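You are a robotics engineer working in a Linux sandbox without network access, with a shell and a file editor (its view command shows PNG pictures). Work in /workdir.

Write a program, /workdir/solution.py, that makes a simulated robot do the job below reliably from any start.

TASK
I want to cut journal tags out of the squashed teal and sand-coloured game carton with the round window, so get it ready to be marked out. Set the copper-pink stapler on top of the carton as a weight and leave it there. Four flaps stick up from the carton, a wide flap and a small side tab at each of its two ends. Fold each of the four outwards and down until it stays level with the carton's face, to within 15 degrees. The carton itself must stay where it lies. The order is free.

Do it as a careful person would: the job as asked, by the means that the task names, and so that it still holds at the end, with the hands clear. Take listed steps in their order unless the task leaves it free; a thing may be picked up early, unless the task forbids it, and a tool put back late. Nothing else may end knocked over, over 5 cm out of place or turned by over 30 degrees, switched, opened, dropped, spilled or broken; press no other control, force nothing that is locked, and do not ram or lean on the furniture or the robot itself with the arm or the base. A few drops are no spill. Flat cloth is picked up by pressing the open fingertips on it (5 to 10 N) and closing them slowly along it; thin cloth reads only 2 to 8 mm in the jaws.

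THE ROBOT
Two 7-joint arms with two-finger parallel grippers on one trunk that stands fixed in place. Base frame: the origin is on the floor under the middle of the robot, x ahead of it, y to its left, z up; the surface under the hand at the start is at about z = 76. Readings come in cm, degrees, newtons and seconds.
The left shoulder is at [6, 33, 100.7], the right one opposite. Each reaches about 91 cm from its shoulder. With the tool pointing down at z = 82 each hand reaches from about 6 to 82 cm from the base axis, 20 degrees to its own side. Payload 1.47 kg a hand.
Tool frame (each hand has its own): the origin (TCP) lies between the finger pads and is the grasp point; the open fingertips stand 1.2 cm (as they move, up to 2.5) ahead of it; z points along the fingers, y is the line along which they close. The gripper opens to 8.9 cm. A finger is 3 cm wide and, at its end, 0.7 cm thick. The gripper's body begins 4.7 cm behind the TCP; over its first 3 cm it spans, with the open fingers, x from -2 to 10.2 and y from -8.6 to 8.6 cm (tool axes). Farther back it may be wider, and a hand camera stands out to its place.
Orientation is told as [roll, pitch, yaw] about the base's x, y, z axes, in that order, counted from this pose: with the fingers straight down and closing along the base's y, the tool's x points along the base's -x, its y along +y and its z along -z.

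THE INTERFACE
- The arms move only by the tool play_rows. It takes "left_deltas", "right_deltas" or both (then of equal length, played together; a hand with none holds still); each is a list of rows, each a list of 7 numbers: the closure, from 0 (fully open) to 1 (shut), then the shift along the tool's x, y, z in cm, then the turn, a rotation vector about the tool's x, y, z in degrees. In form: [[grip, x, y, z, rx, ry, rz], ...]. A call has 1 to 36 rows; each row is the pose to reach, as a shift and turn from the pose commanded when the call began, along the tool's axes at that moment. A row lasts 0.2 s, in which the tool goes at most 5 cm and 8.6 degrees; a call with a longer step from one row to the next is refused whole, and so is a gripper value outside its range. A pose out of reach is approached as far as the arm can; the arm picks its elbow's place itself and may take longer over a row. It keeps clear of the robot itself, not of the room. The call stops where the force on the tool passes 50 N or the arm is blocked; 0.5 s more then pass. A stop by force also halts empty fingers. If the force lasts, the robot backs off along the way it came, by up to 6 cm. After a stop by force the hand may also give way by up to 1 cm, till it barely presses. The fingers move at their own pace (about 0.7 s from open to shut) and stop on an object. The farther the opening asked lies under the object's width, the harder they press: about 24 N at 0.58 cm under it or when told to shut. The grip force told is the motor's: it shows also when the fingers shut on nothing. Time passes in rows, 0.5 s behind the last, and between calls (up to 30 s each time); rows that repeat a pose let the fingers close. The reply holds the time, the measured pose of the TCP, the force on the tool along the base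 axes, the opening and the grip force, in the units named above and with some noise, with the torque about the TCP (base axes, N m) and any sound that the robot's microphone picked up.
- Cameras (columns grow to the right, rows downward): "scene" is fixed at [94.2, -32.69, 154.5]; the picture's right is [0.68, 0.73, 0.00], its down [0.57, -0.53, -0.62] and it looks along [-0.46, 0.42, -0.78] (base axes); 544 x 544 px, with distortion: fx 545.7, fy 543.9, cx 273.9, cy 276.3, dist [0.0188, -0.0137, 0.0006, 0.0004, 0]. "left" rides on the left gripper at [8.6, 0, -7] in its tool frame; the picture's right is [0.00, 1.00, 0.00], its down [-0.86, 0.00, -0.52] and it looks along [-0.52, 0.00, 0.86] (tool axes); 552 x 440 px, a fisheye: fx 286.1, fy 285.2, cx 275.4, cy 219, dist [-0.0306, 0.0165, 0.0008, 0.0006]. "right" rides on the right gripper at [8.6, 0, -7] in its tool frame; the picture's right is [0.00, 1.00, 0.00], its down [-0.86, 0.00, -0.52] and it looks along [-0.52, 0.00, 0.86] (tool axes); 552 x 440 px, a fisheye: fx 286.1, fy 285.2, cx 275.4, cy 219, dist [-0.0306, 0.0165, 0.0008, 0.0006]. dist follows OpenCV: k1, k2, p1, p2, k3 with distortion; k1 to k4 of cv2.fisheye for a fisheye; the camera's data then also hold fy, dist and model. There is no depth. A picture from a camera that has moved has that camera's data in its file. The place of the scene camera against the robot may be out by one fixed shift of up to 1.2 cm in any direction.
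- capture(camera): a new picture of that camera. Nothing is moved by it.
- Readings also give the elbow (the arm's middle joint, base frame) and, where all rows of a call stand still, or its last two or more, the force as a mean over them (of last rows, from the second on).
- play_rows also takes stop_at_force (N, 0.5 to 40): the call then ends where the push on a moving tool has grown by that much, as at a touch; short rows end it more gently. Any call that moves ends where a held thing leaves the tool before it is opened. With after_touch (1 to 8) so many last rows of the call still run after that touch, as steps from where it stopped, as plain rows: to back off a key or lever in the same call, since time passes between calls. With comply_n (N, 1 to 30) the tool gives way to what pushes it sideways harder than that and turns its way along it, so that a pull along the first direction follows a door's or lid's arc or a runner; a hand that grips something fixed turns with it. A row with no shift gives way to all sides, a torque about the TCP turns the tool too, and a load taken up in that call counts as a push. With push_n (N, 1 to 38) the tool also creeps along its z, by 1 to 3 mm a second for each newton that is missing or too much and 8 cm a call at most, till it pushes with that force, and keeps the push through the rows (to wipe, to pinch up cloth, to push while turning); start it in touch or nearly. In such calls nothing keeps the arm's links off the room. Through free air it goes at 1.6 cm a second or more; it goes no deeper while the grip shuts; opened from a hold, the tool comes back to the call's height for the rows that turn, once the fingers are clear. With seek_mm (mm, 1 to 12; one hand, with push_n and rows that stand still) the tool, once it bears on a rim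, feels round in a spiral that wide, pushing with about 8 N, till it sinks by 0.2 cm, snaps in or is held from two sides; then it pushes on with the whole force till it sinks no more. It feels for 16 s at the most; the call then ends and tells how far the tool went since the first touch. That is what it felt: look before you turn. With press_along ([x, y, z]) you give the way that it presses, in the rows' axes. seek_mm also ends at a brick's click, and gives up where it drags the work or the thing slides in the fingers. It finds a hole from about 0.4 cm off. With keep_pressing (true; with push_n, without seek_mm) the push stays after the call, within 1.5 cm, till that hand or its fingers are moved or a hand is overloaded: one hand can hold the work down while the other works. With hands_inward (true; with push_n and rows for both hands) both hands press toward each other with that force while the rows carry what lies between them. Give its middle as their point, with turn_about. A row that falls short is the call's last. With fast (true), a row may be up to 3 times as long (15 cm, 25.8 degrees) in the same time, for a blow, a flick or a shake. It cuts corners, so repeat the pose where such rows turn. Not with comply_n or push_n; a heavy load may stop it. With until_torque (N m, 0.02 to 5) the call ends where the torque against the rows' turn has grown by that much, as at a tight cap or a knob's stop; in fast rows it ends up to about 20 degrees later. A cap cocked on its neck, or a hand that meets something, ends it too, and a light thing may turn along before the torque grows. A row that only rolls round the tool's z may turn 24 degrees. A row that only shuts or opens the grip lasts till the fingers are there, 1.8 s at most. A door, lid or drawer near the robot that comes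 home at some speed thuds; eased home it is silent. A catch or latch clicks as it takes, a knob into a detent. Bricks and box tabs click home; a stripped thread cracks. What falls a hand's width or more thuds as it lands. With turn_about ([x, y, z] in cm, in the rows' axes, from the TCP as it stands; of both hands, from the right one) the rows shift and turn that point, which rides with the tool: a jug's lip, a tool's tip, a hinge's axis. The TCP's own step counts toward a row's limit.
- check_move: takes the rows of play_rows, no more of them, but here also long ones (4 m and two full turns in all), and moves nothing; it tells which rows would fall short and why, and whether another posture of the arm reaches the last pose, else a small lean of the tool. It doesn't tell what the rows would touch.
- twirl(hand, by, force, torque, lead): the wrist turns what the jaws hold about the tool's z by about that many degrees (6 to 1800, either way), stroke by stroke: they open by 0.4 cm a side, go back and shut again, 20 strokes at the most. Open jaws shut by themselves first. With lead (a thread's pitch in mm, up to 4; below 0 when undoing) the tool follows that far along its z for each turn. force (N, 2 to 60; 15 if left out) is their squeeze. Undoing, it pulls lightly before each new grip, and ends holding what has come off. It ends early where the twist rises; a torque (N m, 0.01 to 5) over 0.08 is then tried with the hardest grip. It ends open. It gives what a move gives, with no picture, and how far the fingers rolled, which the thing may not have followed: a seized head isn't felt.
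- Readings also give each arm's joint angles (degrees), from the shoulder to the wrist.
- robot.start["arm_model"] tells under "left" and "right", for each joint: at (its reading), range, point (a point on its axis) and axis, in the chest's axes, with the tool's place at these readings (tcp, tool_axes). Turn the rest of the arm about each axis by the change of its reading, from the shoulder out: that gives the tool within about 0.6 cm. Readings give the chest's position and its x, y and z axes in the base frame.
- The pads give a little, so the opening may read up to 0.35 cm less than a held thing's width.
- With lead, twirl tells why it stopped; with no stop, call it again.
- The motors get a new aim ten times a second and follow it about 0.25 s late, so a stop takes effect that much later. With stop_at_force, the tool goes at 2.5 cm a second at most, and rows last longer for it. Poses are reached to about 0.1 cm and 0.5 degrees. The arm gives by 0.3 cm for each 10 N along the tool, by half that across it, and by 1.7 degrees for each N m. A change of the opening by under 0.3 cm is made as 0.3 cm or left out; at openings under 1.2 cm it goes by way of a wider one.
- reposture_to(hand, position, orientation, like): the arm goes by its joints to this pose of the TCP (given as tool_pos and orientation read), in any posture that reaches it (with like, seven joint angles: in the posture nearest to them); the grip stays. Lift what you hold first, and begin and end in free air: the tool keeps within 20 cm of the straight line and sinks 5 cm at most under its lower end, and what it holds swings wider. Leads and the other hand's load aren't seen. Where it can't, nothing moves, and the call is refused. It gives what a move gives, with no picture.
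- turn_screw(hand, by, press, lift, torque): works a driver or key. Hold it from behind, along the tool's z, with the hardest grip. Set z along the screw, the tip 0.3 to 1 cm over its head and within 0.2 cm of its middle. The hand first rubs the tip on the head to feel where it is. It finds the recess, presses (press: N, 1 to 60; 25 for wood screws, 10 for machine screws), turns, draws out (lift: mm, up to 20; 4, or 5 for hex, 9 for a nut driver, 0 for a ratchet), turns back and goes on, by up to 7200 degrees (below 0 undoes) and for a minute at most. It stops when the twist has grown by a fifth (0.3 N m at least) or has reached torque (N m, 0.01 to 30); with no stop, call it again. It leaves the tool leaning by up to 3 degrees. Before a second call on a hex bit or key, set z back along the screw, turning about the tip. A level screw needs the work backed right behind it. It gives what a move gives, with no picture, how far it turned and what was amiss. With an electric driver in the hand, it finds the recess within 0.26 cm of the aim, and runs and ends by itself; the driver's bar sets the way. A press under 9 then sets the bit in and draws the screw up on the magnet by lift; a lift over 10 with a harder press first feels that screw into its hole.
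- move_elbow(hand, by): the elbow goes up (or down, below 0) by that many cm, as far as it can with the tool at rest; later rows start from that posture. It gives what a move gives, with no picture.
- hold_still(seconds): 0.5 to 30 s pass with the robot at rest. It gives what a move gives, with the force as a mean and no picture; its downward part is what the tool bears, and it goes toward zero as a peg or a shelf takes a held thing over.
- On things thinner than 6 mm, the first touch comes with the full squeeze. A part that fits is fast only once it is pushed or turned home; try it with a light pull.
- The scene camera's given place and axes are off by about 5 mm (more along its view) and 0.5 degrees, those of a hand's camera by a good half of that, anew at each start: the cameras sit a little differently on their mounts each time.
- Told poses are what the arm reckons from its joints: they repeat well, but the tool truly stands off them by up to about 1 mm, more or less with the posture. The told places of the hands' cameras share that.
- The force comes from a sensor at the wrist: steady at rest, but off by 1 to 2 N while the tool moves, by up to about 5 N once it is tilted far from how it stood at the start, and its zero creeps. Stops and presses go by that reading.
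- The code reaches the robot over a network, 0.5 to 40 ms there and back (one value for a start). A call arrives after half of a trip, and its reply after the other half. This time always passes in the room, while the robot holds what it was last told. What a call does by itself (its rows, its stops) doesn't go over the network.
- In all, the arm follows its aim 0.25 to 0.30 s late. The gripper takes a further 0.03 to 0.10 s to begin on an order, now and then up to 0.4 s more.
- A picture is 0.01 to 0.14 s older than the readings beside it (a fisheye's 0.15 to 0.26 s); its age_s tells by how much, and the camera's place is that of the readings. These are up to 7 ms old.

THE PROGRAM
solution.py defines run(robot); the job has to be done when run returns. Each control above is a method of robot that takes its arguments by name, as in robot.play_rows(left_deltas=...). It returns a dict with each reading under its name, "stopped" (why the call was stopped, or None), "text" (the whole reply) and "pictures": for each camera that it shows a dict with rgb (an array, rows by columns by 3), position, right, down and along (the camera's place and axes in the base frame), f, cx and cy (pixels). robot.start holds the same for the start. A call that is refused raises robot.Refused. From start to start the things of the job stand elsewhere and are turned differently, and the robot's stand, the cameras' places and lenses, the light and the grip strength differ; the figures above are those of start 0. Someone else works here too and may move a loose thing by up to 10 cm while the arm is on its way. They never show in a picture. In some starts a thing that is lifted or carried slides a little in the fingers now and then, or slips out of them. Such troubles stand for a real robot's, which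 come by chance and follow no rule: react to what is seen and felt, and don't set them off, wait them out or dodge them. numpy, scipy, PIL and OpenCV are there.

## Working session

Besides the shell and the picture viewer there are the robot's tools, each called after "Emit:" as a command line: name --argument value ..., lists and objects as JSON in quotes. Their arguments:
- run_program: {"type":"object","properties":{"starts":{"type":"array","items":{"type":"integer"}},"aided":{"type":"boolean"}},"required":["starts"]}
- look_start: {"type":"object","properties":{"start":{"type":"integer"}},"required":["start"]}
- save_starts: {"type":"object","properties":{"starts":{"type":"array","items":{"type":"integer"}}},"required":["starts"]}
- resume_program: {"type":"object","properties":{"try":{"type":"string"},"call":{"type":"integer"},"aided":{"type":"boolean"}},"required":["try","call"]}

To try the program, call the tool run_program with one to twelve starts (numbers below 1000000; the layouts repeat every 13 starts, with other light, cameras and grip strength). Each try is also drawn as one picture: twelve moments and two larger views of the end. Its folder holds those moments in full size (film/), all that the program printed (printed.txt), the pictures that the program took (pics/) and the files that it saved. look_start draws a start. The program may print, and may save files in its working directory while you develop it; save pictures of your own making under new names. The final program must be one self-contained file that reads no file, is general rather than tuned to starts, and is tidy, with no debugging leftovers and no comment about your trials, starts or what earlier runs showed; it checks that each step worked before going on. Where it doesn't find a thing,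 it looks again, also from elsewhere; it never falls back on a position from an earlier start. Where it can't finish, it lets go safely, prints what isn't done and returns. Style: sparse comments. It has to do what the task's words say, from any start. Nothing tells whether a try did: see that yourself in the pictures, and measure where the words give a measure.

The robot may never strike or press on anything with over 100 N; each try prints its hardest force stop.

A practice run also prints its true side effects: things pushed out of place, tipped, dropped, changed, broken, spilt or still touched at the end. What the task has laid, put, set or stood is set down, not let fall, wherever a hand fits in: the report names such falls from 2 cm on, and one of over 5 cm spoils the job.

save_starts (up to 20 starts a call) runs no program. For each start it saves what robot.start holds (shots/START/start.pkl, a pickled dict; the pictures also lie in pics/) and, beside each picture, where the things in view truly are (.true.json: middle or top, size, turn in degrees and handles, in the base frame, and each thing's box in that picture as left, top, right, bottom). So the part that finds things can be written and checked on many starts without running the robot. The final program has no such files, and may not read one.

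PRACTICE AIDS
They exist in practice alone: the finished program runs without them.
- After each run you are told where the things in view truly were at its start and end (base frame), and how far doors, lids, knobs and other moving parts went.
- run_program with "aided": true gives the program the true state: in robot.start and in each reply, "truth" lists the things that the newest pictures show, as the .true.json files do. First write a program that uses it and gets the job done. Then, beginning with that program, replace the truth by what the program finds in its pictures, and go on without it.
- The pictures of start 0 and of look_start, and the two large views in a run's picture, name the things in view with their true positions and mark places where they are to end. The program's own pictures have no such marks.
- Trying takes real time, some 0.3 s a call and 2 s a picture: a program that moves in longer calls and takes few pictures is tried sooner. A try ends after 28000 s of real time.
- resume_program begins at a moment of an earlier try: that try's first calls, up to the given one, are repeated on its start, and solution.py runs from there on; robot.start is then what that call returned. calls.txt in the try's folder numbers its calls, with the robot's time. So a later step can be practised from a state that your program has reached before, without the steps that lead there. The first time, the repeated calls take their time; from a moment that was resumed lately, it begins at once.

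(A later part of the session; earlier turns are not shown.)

```bash
cd /workdir; cat dev/t6.py; echo ------; cat dev/t11.py; echo ------; cat dev/log.py; echo -----; cat dev/mk.sh; echo; cat runs/012_start30/log.txt; cat runs/012_start30/printed.txt
```

```text
import sys,pickle; sys.path.insert(0,'/workdir')
exec(open('vis.py').read()+open('act.py').read())
class Rb:
    def __init__(s,i): s.start=pickle.load(open(f'shots/{i}/start.pkl','rb'))
if __name__=='__main__':
  j=Job(Rb(16)); j.carton=Placed(67.14,.84,78.01,4.27); j.stapler=Placed(35.7,11.6,76.1,155)
  for a in j.arms:
    print(a.side,a.shoulder,j.carry_plan(a) is not None)
    for lean in (6,12,18,24):
        take=tool_axes(-25,lean); st=j.stapler.to_base([-1.2,0,3])
        print(lean,[None if q is None else q.round() for q in (a.kinematics.posture(p,take) for p in (st,st+10*UP))])
  print(j.arms[0].kinematics.range)
------
from t6 import *
import collections,time
j=Job(Rb(16)); rng=np.random.default_rng(0)
for cx,cy in [(72.2,1.2),(67.2,1.2),(67.2,-3.8),(67.2,6.2),(72.2,-3.8)]:
    j.carton=Placed(cx,cy,77.9,4.3); j.face_z=77.9; C=collections.Counter(); t=time.time()
    print((cx,cy),'vantages',[len(j.vantages(a)) for a in j.arms])
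    for i in range(60):
        j.stapler=Placed(rng.uniform(15,cx-20),rng.uniform(-20,32),76,rng.uniform(0,360))
        try:
            a,p=j.carry_plan(j.arms); k=(a.side,'direct' if p[-1][0][2]>80.3 else 'stage')
            if k[1]=='stage':
                j.stapler=Placed(*p[-1][0][:2],76,j.stapler.yaw); a,p=j.carry_plan(j.arms); k+=(a.side,bool(p[-1][0][2]>80.3))
        except Trouble: k='none'; print(j.stapler.pos,j.stapler.yaw)
        C[k]+=1
    print(C,round(time.time()-t))
------


import pickle
SEEN = {}
NAMES = ["barcode flap of the game carton", "top flap of the game carton", "blue side tab of the game carton", "sand side tab of the game carton"]
OFFS = [-12, 6, 0, 0]
CLOCK = [0]
RECORD = []
class Spy:
    def __init__(self, robot):
        self._r = robot; self.start = robot.start; self.Refused = robot.Refused; self.note(robot.start); LAST.update(robot.start)
    def note(self, r):
        CLOCK[0] = r.get("time_s", CLOCK[0])
        for t in r.get("truth") or []: SEEN[t["name"]] = t
    def __getattr__(self, k):
        f = getattr(self._r, k)
        def g(**kw):
            r0 = f(**kw); self.note(r0); LAST.update(r0); r = dict(LAST, stopped=r0.get('stopped'))
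            if r.get("stopped") and "as much as was asked" not in r["stopped"]: print("   STOP", CLOCK[0], k, r["stopped"][:200])
            if "heard" in r["text"] or "sound" in r["text"]: print("   SOUND", CLOCK[0], [l for l in r["text"].split("\n") if "heard" in l or "sound" in l])
            if k == "capture":
                c = kw["camera"]; RECORD.append(dict(pic=dict(r["pictures"][c]), cam=c, tcp=r.get(c + "_tool_pos"), ori=r.get(c + "_orientation"), t=CLOCK[0], gap=GAPS.get(c), truth={n: dict(v) for n, v in SEEN.items() if "carton" in n or "stapler" in n}, tag=STACK[-1] if STACK else ""))
            for s in ("left", "right"):
                if s + "_finger_gap" in r: GAPS[s] = r[s + "_finger_gap"]
            if STACK and STACK[-1] in ("pick_up", "carry", "let_go", "set_down") and "rose-gold stapler" in SEEN:
                for s in ("left", "right"):
                    if (kw.get("camera") == s or s + "_deltas" in kw) and r[s + "_tool_pos"][2] < 88:
                        t = SEEN["rose-gold stapler"]; R = Rot.from_euler("xyz", r[s + "_orientation"], degrees=True).as_matrix() @ DOWN
                        LOG.append(f"      {CLOCK[0]:6.1f} {STACK[-1]} {k[:4]} tcp{r[s + '_tool_pos']} gap{r[s + '_finger_gap']} F{r[s + '_wrist_force']} M{r[s + '_moment']} inhand{((np.array(t['centre']) - r[s + '_tool_pos']) @ R).round(1).tolist()} z{t['centre'][2]} tilt{t['tilt']} arm{SEEN['stapler arm']['now']}")
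            return r0
        return g
GAPS = {"left": 8.9, "right": 8.9}
STACK = []
LAST = {}
LOG = []
def show(p):
    return None if p is None else [round(float(x), 2) for x in (*p.pos, p.yaw, p.roll)]
def wrap(cls, name):
    f = getattr(cls, name)
    def g(self, *a, **kw):
        STACK.append(name)
        try:
            return f(self, *a, **kw)
        except Exception as e:
            LOG.append(f"   EXC {name} {repr(e)[:200]}"); raise
        finally:
            STACK.pop()
            args = [getattr(x, "side", getattr(x, "name", x)) for x in a if not isinstance(x, (list, np.ndarray))][:2]
            line = f"{CLOCK[0]:6.1f} {name}{args}"
            if name == "inspect": line += f" C{show(self.carton)} A{[None if v is None else round(float(v)) for v in self.angles.values()]}"
            if name == "feel_face": line += f" z={self.face_z}"
            if name not in ("fold", "feel_face"): line += f" S{show(self.stapler)}"
            if NAMES[3] in SEEN and name not in ("fold",):
                s = SEEN["rose-gold stapler"]; c = SEEN["flattened game carton"]
                line += f" | T{[round(SEEN[n]['now'] + o) for n, o in zip(NAMES, OFFS)]} c{(np.array(c['centre'][:2]) + [-.2, 2.4]).round(1).tolist()} s{s['centre']} {s['yaw']} {s['tilt']}"
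            LOG.append(line)
    setattr(cls, name, g)
for n in ("inspect", "feel_face", "fold", "locate_stapler", "locate_carton", "line_up", "move_stapler", "pick_up", "carry", "set_down", "stand_up", "let_go"):
    if hasattr(Job, n): wrap(Job, n)
_run = run
def run(robot):
    try:
        _run(Spy(robot))
    finally:
        open("log.txt", "w").write("\n".join(LOG) + "\n")
        pickle.dump(RECORD, open("rec.pkl", "wb"))
-----
#!/bin/bash
cd /workdir/dev; if [ "$1" = log ]; then cat vis.py act.py $2 log.py > ../solution.py; else cat vis.py act.py > ../solution.py; fi; python3 -m py_compile ../solution.py; rm -rf ../__pycache__

  13.0 inspect[] C[66.91, 5.8, 77.42, 4.43, 0.0] A[58, 75, 72, 69] S[40.77, 22.01, 76.0, 295.9, 0.0] | T[58, 76, 70, 70] c[67.2, 6.2] s[40.2, 21.8, 77.4] -65.0 0
  19.7 feel_face[] z=77.93445221532389 | T[58, 76, 70, 70] c[67.2, 6.2] s[40.2, 21.8, 77.4] -65.0 0
  29.0 fold['teal flap', -4.5]
  33.8 inspect[] C[66.87, 5.8, 77.93, 4.46, 0.0] A[-2, 75, 72, 69] S[40.77, 22.01, 76.0, 295.9, 0.0] | T[-4, 76, 70, 70] c[67.2, 6.2] s[40.2, 21.8, 77.4] -65.0 0
  45.4 fold['sand flap', 6.5]
  50.7 inspect[] C[66.9, 5.8, 77.93, 4.36, 0.0] A[-3, 7, 72, 68] S[40.77, 22.01, 76.0, 295.9, 0.0] | T[-4, 7, 70, 70] c[67.3, 6.2] s[40.2, 21.8, 77.4] -65.0 0
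  59.1 fold['teal tab', 4.0]
  64.4 inspect[] C[66.84, 5.74, 77.93, 4.05, 0.0] A[-2, 7, 10, 69] S[40.77, 22.01, 76.0, 295.9, 0.0] | T[-4, 7, 9, 70] c[67.2, 6.2] s[40.2, 21.8, 77.4] -65.0 0
  72.2 fold['teal tab', np.float64(-0.1999999999999993)]
  77.4 inspect[] C[66.83, 5.77, 77.93, 4.0, 0.0] A[-2, 7, 4, 69] S[40.77, 22.01, 76.0, 295.9, 0.0] | T[-4, 7, 4, 70] c[67.2, 6.2] s[40.2, 21.8, 77.4] -65.0 0
  86.9 fold['sand tab', 4.0]
  92.4 inspect[] C[66.81, 5.79, 77.93, 4.74, 0.0] A[-2, 7, 4, 10] S[40.77, 22.01, 76.0, 295.9, 0.0] | T[-4, 7, 4, 9] c[67.2, 6.2] s[40.2, 21.8, 77.4] -65.0 0
 100.2 fold['sand tab', np.float64(-0.1999999999999993)]
 105.8 inspect[] C[66.85, 5.76, 77.93, 4.81, 0.0] A[-2, 8, 4, 0] S[40.77, 22.01, 76.0, 295.9, 0.0] | T[-4, 7, 4, -2] c[67.2, 6.2] s[40.2, 21.8, 77.4] -65.0 0
 105.8 locate_stapler[] S[41.7, 22.36, 76.03, 291.91, 0.0] | T[-4, 7, 4, -2] c[67.2, 6.2] s[40.2, 21.8, 77.4] -65.0 0
 113.8 line_up['left'] S[39.86, 22.33, 76.03, 294.46, 0.0] | T[-4, 7, 4, -2] c[67.2, 6.2] s[40.2, 21.8, 77.4] -65.0 0
       115.1 pick_up play tcp[39.39, 23.37, 85.88] gap6.59 F[0.0, 0.1, -0.2] M[-0.02, 0.02, 0.0] inhand[0.9, -0.1, 8.6] z77.4 tilt0 arm-0.0
       118.6 pick_up play tcp[39.33, 23.42, 79.0] gap6.59 F[0.1, 0.6, 0.1] M[-0.09, 0.03, 0.0] inhand[-7.2, -0.0, 0.9] z77.4 tilt0 arm-0.0
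       118.6 pick_up capt tcp[39.33, 23.42, 79.0] gap6.59 F[0.1, 0.6, 0.1] M[-0.09, 0.03, 0.0] inhand[-7.2, -0.0, 0.9] z77.4 tilt0 arm-0.0
   EXC pick_up Trouble("the stapler isn't between the fingers")
 118.6 pick_up['left'] S[39.86, 22.33, 76.03, 294.46, 0.0] | T[-4, 7, 4, -2] c[67.2, 6.2] s[36.4, 29.9, 77.4] -65.0 0
   EXC move_stapler Trouble("the stapler isn't between the fingers")
 118.6 move_stapler[] S[39.86, 22.33, 76.03, 294.46, 0.0] | T[-4, 7, 4, -2] c[67.2, 6.2] s[36.4, 29.9, 77.4] -65.0 0
 120.5 let_go['left'] S[39.86, 22.33, 76.03, 294.46, 0.0] | T[-4, 7, 4, -2] c[67.2, 6.2] s[36.4, 29.9, 77.4] -65.0 0
 120.5 let_go['right'] S[39.86, 22.33, 76.03, 294.46, 0.0] | T[-4, 7, 4, -2] c[67.2, 6.2] s[36.4, 29.9, 77.4] -65.0 0
 127.3 inspect[] C[66.82, 5.75, 77.93, 4.8, 0.0] A[-2, 7, 4, 0] S[39.86, 22.33, 76.03, 294.46, 0.0] | T[-4, 7, 4, -2] c[67.2, 6.2] s[36.4, 29.9, 77.4] -65.0 0
 127.3 locate_stapler[] S[38.23, 29.92, 76.03, 291.9, 0.0] | T[-4, 7, 4, -2] c[67.2, 6.2] s[36.4, 29.9, 77.4] -65.0 0
 136.4 line_up['left'] S[36.92, 29.15, 76.03, 294.04, 0.0] | T[-4, 7, 4, -2] c[67.2, 6.2] s[36.4, 29.9, 77.4] -65.0 0
   EXC move_stapler Trouble('the stapler is out of reach')
 136.4 move_stapler[] S[36.92, 29.15, 76.03, 294.04, 0.0] | T[-4, 7, 4, -2] c[67.2, 6.2] s[36.4, 29.9, 77.4] -65.0 0
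 137.9 let_go['left'] S[36.92, 29.15, 76.03, 294.04, 0.0] | T[-4, 7, 4, -2] c[67.2, 6.2] s[36.4, 29.9, 77.4] -65.0 0
 137.9 let_go['right'] S[36.92, 29.15, 76.03, 294.04, 0.0] | T[-4, 7, 4, -2] c[67.2, 6.2] s[36.4, 29.9, 77.4] -65.0 0
 145.7 inspect[] C[66.85, 5.76, 77.93, 4.8, 0.0] A[-3, 7, 4, 0] S[36.92, 29.15, 76.03, 294.04, 0.0] | T[-4, 7, 4, -2] c[67.2, 6.2] s[36.4, 29.9, 77.4] -65.0 0
 145.7 locate_stapler[] S[38.06, 30.33, 76.03, 291.93, 0.0] | T[-4, 7, 4, -2] c[67.2, 6.2] s[36.4, 29.9, 77.4] -65.0 0
 154.8 line_up['left'] S[36.89, 29.19, 76.03, 294.07, 0.0] | T[-4, 7, 4, -2] c[67.2, 6.2] s[36.4, 29.9, 77.4] -65.0 0
   EXC move_stapler Trouble('the stapler is out of reach')
 154.8 move_stapler[] S[36.89, 29.19, 76.03, 294.07, 0.0] | T[-4, 7, 4, -2] c[67.2, 6.2] s[36.4, 29.9, 77.4] -65.0 0
 156.4 let_go['left'] S[36.89, 29.19, 76.03, 294.07, 0.0] | T[-4, 7, 4, -2] c[67.2, 6.2] s[36.4, 29.9, 77.4] -65.0 0
 156.4 let_go['right'] S[36.89, 29.19, 76.03, 294.07, 0.0] | T[-4, 7, 4, -2] c[67.2, 6.2] s[36.4, 29.9, 77.4] -65.0 0
 164.3 inspect[] C[66.84, 5.78, 77.93, 4.78, 0.0] A[-3, 7, 4, -1] S[36.89, 29.19, 76.03, 294.07, 0.0] | T[-4, 7, 4, -2] c[67.2, 6.2] s[36.4, 29.9, 77.4] -65.0 0
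 164.3 locate_stapler[] S[38.23, 29.91, 76.03, 291.64, 0.0] | T[-4, 7, 4, -2] c[67.2, 6.2] s[36.4, 29.9, 77.4] -65.0 0
 173.4 line_up['left'] S[36.89, 29.18, 76.03, 293.99, 0.0] | T[-4, 7, 4, -2] c[67.2, 6.2] s[36.4, 29.9, 77.4] -65.0 0
   EXC move_stapler Trouble('the stapler is out of reach')
 173.4 move_stapler[] S[36.89, 29.18, 76.03, 293.99, 0.0] | T[-4, 7, 4, -2] c[67.2, 6.2] s[36.4, 29.9, 77.4] -65.0 0
 174.9 let_go['left'] S[36.89, 29.18, 76.03, 293.99, 0.0] | T[-4, 7, 4, -2] c[67.2, 6.2] s[36.4, 29.9, 77.4] -65.0 0
 174.9 let_go['right'] S[36.89, 29.18, 76.03, 293.99, 0.0] | T[-4, 7, 4, -2] c[67.2, 6.2] s[36.4, 29.9, 77.4] -65.0 0
 182.8 inspect[] C[66.88, 5.76, 77.93, 4.82, 0.0] A[-3, 7, 4, 0] S[36.89, 29.18, 76.03, 293.99, 0.0] | T[-4, 7, 4, -2] c[67.2, 6.2] s[36.4, 29.9, 77.4] -65.0 0
 182.8 locate_stapler[] S[38.05, 30.33, 76.03, 291.98, 0.0] | T[-4, 7, 4, -2] c[67.2, 6.2] s[36.4, 29.9, 77.4] -65.0 0
 191.8 line_up['left'] S[36.92, 29.15, 76.03, 293.97, 0.0] | T[-4, 7, 4, -2] c[67.2, 6.2] s[36.4, 29.9, 77.4] -65.0 0
   EXC move_stapler Trouble('the stapler is out of reach')
 191.8 move_stapler[] S[36.92, 29.15, 76.03, 293.97, 0.0] | T[-4, 7, 4, -2] c[67.2, 6.2] s[36.4, 29.9, 77.4] -65.0 0
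 193.4 let_go['left'] S[36.92, 29.15, 76.03, 293.97, 0.0] | T[-4, 7, 4, -2] c[67.2, 6.2] s[36.4, 29.9, 77.4] -65.0 0
 193.4 let_go['right'] S[36.92, 29.15, 76.03, 293.97, 0.0] | T[-4, 7, 4, -2] c[67.2, 6.2] s[36.4, 29.9, 77.4] -65.0 0
 201.1 inspect[] C[66.84, 5.76, 77.93, 4.79, 0.0] A[-2, 8, 4, 0] S[36.92, 29.15, 76.03, 293.97, 0.0] | T[-4, 7, 4, -2] c[67.2, 6.2] s[36.4, 29.9, 77.4] -65.0 0
 201.1 locate_stapler[] S[38.24, 29.86, 76.03, 291.72, 0.0] | T[-4, 7, 4, -2] c[67.2, 6.2] s[36.4, 29.9, 77.4] -65.0 0
 210.1 line_up['left'] S[36.88, 29.16, 76.03, 294.1, 0.0] | T[-4, 7, 4, -2] c[67.2, 6.2] s[36.4, 29.9, 77.4] -65.0 0
   EXC move_stapler Trouble('the stapler is out of reach')
 210.1 move_stapler[] S[36.88, 29.16, 76.03, 294.1, 0.0] | T[-4, 7, 4, -2] c[67.2, 6.2] s[36.4, 29.9, 77.4] -65.0 0
 211.7 let_go['left'] S[36.88, 29.16, 76.03, 294.1, 0.0] | T[-4, 7, 4, -2] c[67.2, 6.2] s[36.4, 29.9, 77.4] -65.0 0
 211.7 let_go['right'] S[36.88, 29.16, 76.03, 294.1, 0.0] | T[-4, 7, 4, -2] c[67.2, 6.2] s[36.4, 29.9, 77.4] -65.0 0
 219.8 inspect[] C[66.86, 5.77, 77.93, 4.83, 0.0] A[-3, 8, 4, 0] S[36.88, 29.16, 76.03, 294.1, 0.0] | T[-4, 7, 4, -2] c[67.2, 6.2] s[36.4, 29.9, 77.4] -65.0 0
 219.8 locate_stapler[] S[38.12, 30.32, 76.03, 291.51, 0.0] | T[-4, 7, 4, -2] c[67.2, 6.2] s[36.4, 29.9, 77.4] -65.0 0
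 228.9 line_up['left'] S[36.85, 29.09, 76.03, 294.01, 0.0] | T[-4, 7, 4, -2] c[67.2, 6.2] s[36.4, 29.9, 77.4] -65.0 0
   EXC move_stapler Trouble('the stapler is out of reach')
 228.9 move_stapler[] S[36.85, 29.09, 76.03, 294.01, 0.0] | T[-4, 7, 4, -2] c[67.2, 6.2] s[36.4, 29.9, 77.4] -65.0 0
 230.4 let_go['left'] S[36.85, 29.09, 76.03, 294.01, 0.0] | T[-4, 7, 4, -2] c[67.2, 6.2] s[36.4, 29.9, 77.4] -65.0 0
 230.4 let_go['right'] S[36.85, 29.09, 76.03, 294.01, 0.0] | T[-4, 7, 4, -2] c[67.2, 6.2] s[36.4, 29.9, 77.4] -65.0 0
 238.1 inspect[] C[66.85, 5.76, 77.93, 4.8, 0.0] A[-3, 7, 4, 0] S[36.85, 29.09, 76.03, 294.01, 0.0] | T[-4, 7, 4, -2] c[67.2, 6.2] s[36.4, 29.9, 77.4] -65.0 0
 238.1 locate_stapler[] S[38.04, 30.42, 76.03, 291.45, 0.0] | T[-4, 7, 4, -2] c[67.2, 6.2] s[36.4, 29.9, 77.4] -65.0 0
 247.0 line_up['left'] S[36.88, 29.12, 76.03, 293.96, 0.0] | T[-4, 7, 4, -2] c[67.2, 6.2] s[36.4, 29.9, 77.4] -65.0 0
   EXC move_stapler Trouble('the stapler is out of reach')
 247.0 move_stapler[] S[36.88, 29.12, 76.03, 293.96, 0.0] | T[-4, 7, 4, -2] c[67.2, 6.2] s[36.4, 29.9, 77.4] -65.0 0
 248.5 let_go['left'] S[36.88, 29.12, 76.03, 293.96, 0.0] | T[-4, 7, 4, -2] c[67.2, 6.2] s[36.4, 29.9, 77.4] -65.0 0
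 248.5 let_go['right'] S[36.88, 29.12, 76.03, 293.96, 0.0] | T[-4, 7, 4, -2] c[67.2, 6.2] s[36.4, 29.9, 77.4] -65.0 0
Setback: the stapler isn't between the fingers
Setback: the stapler is out of reach
Setback: the stapler is out of reach
Setback: the stapler is out of reach
Setback: the stapler is out of reach
Setback: the stapler is out of reach
Setback: the stapler is out of reach
Setback: the stapler is out of reach
Not done: the stapler isn't on the carton
```

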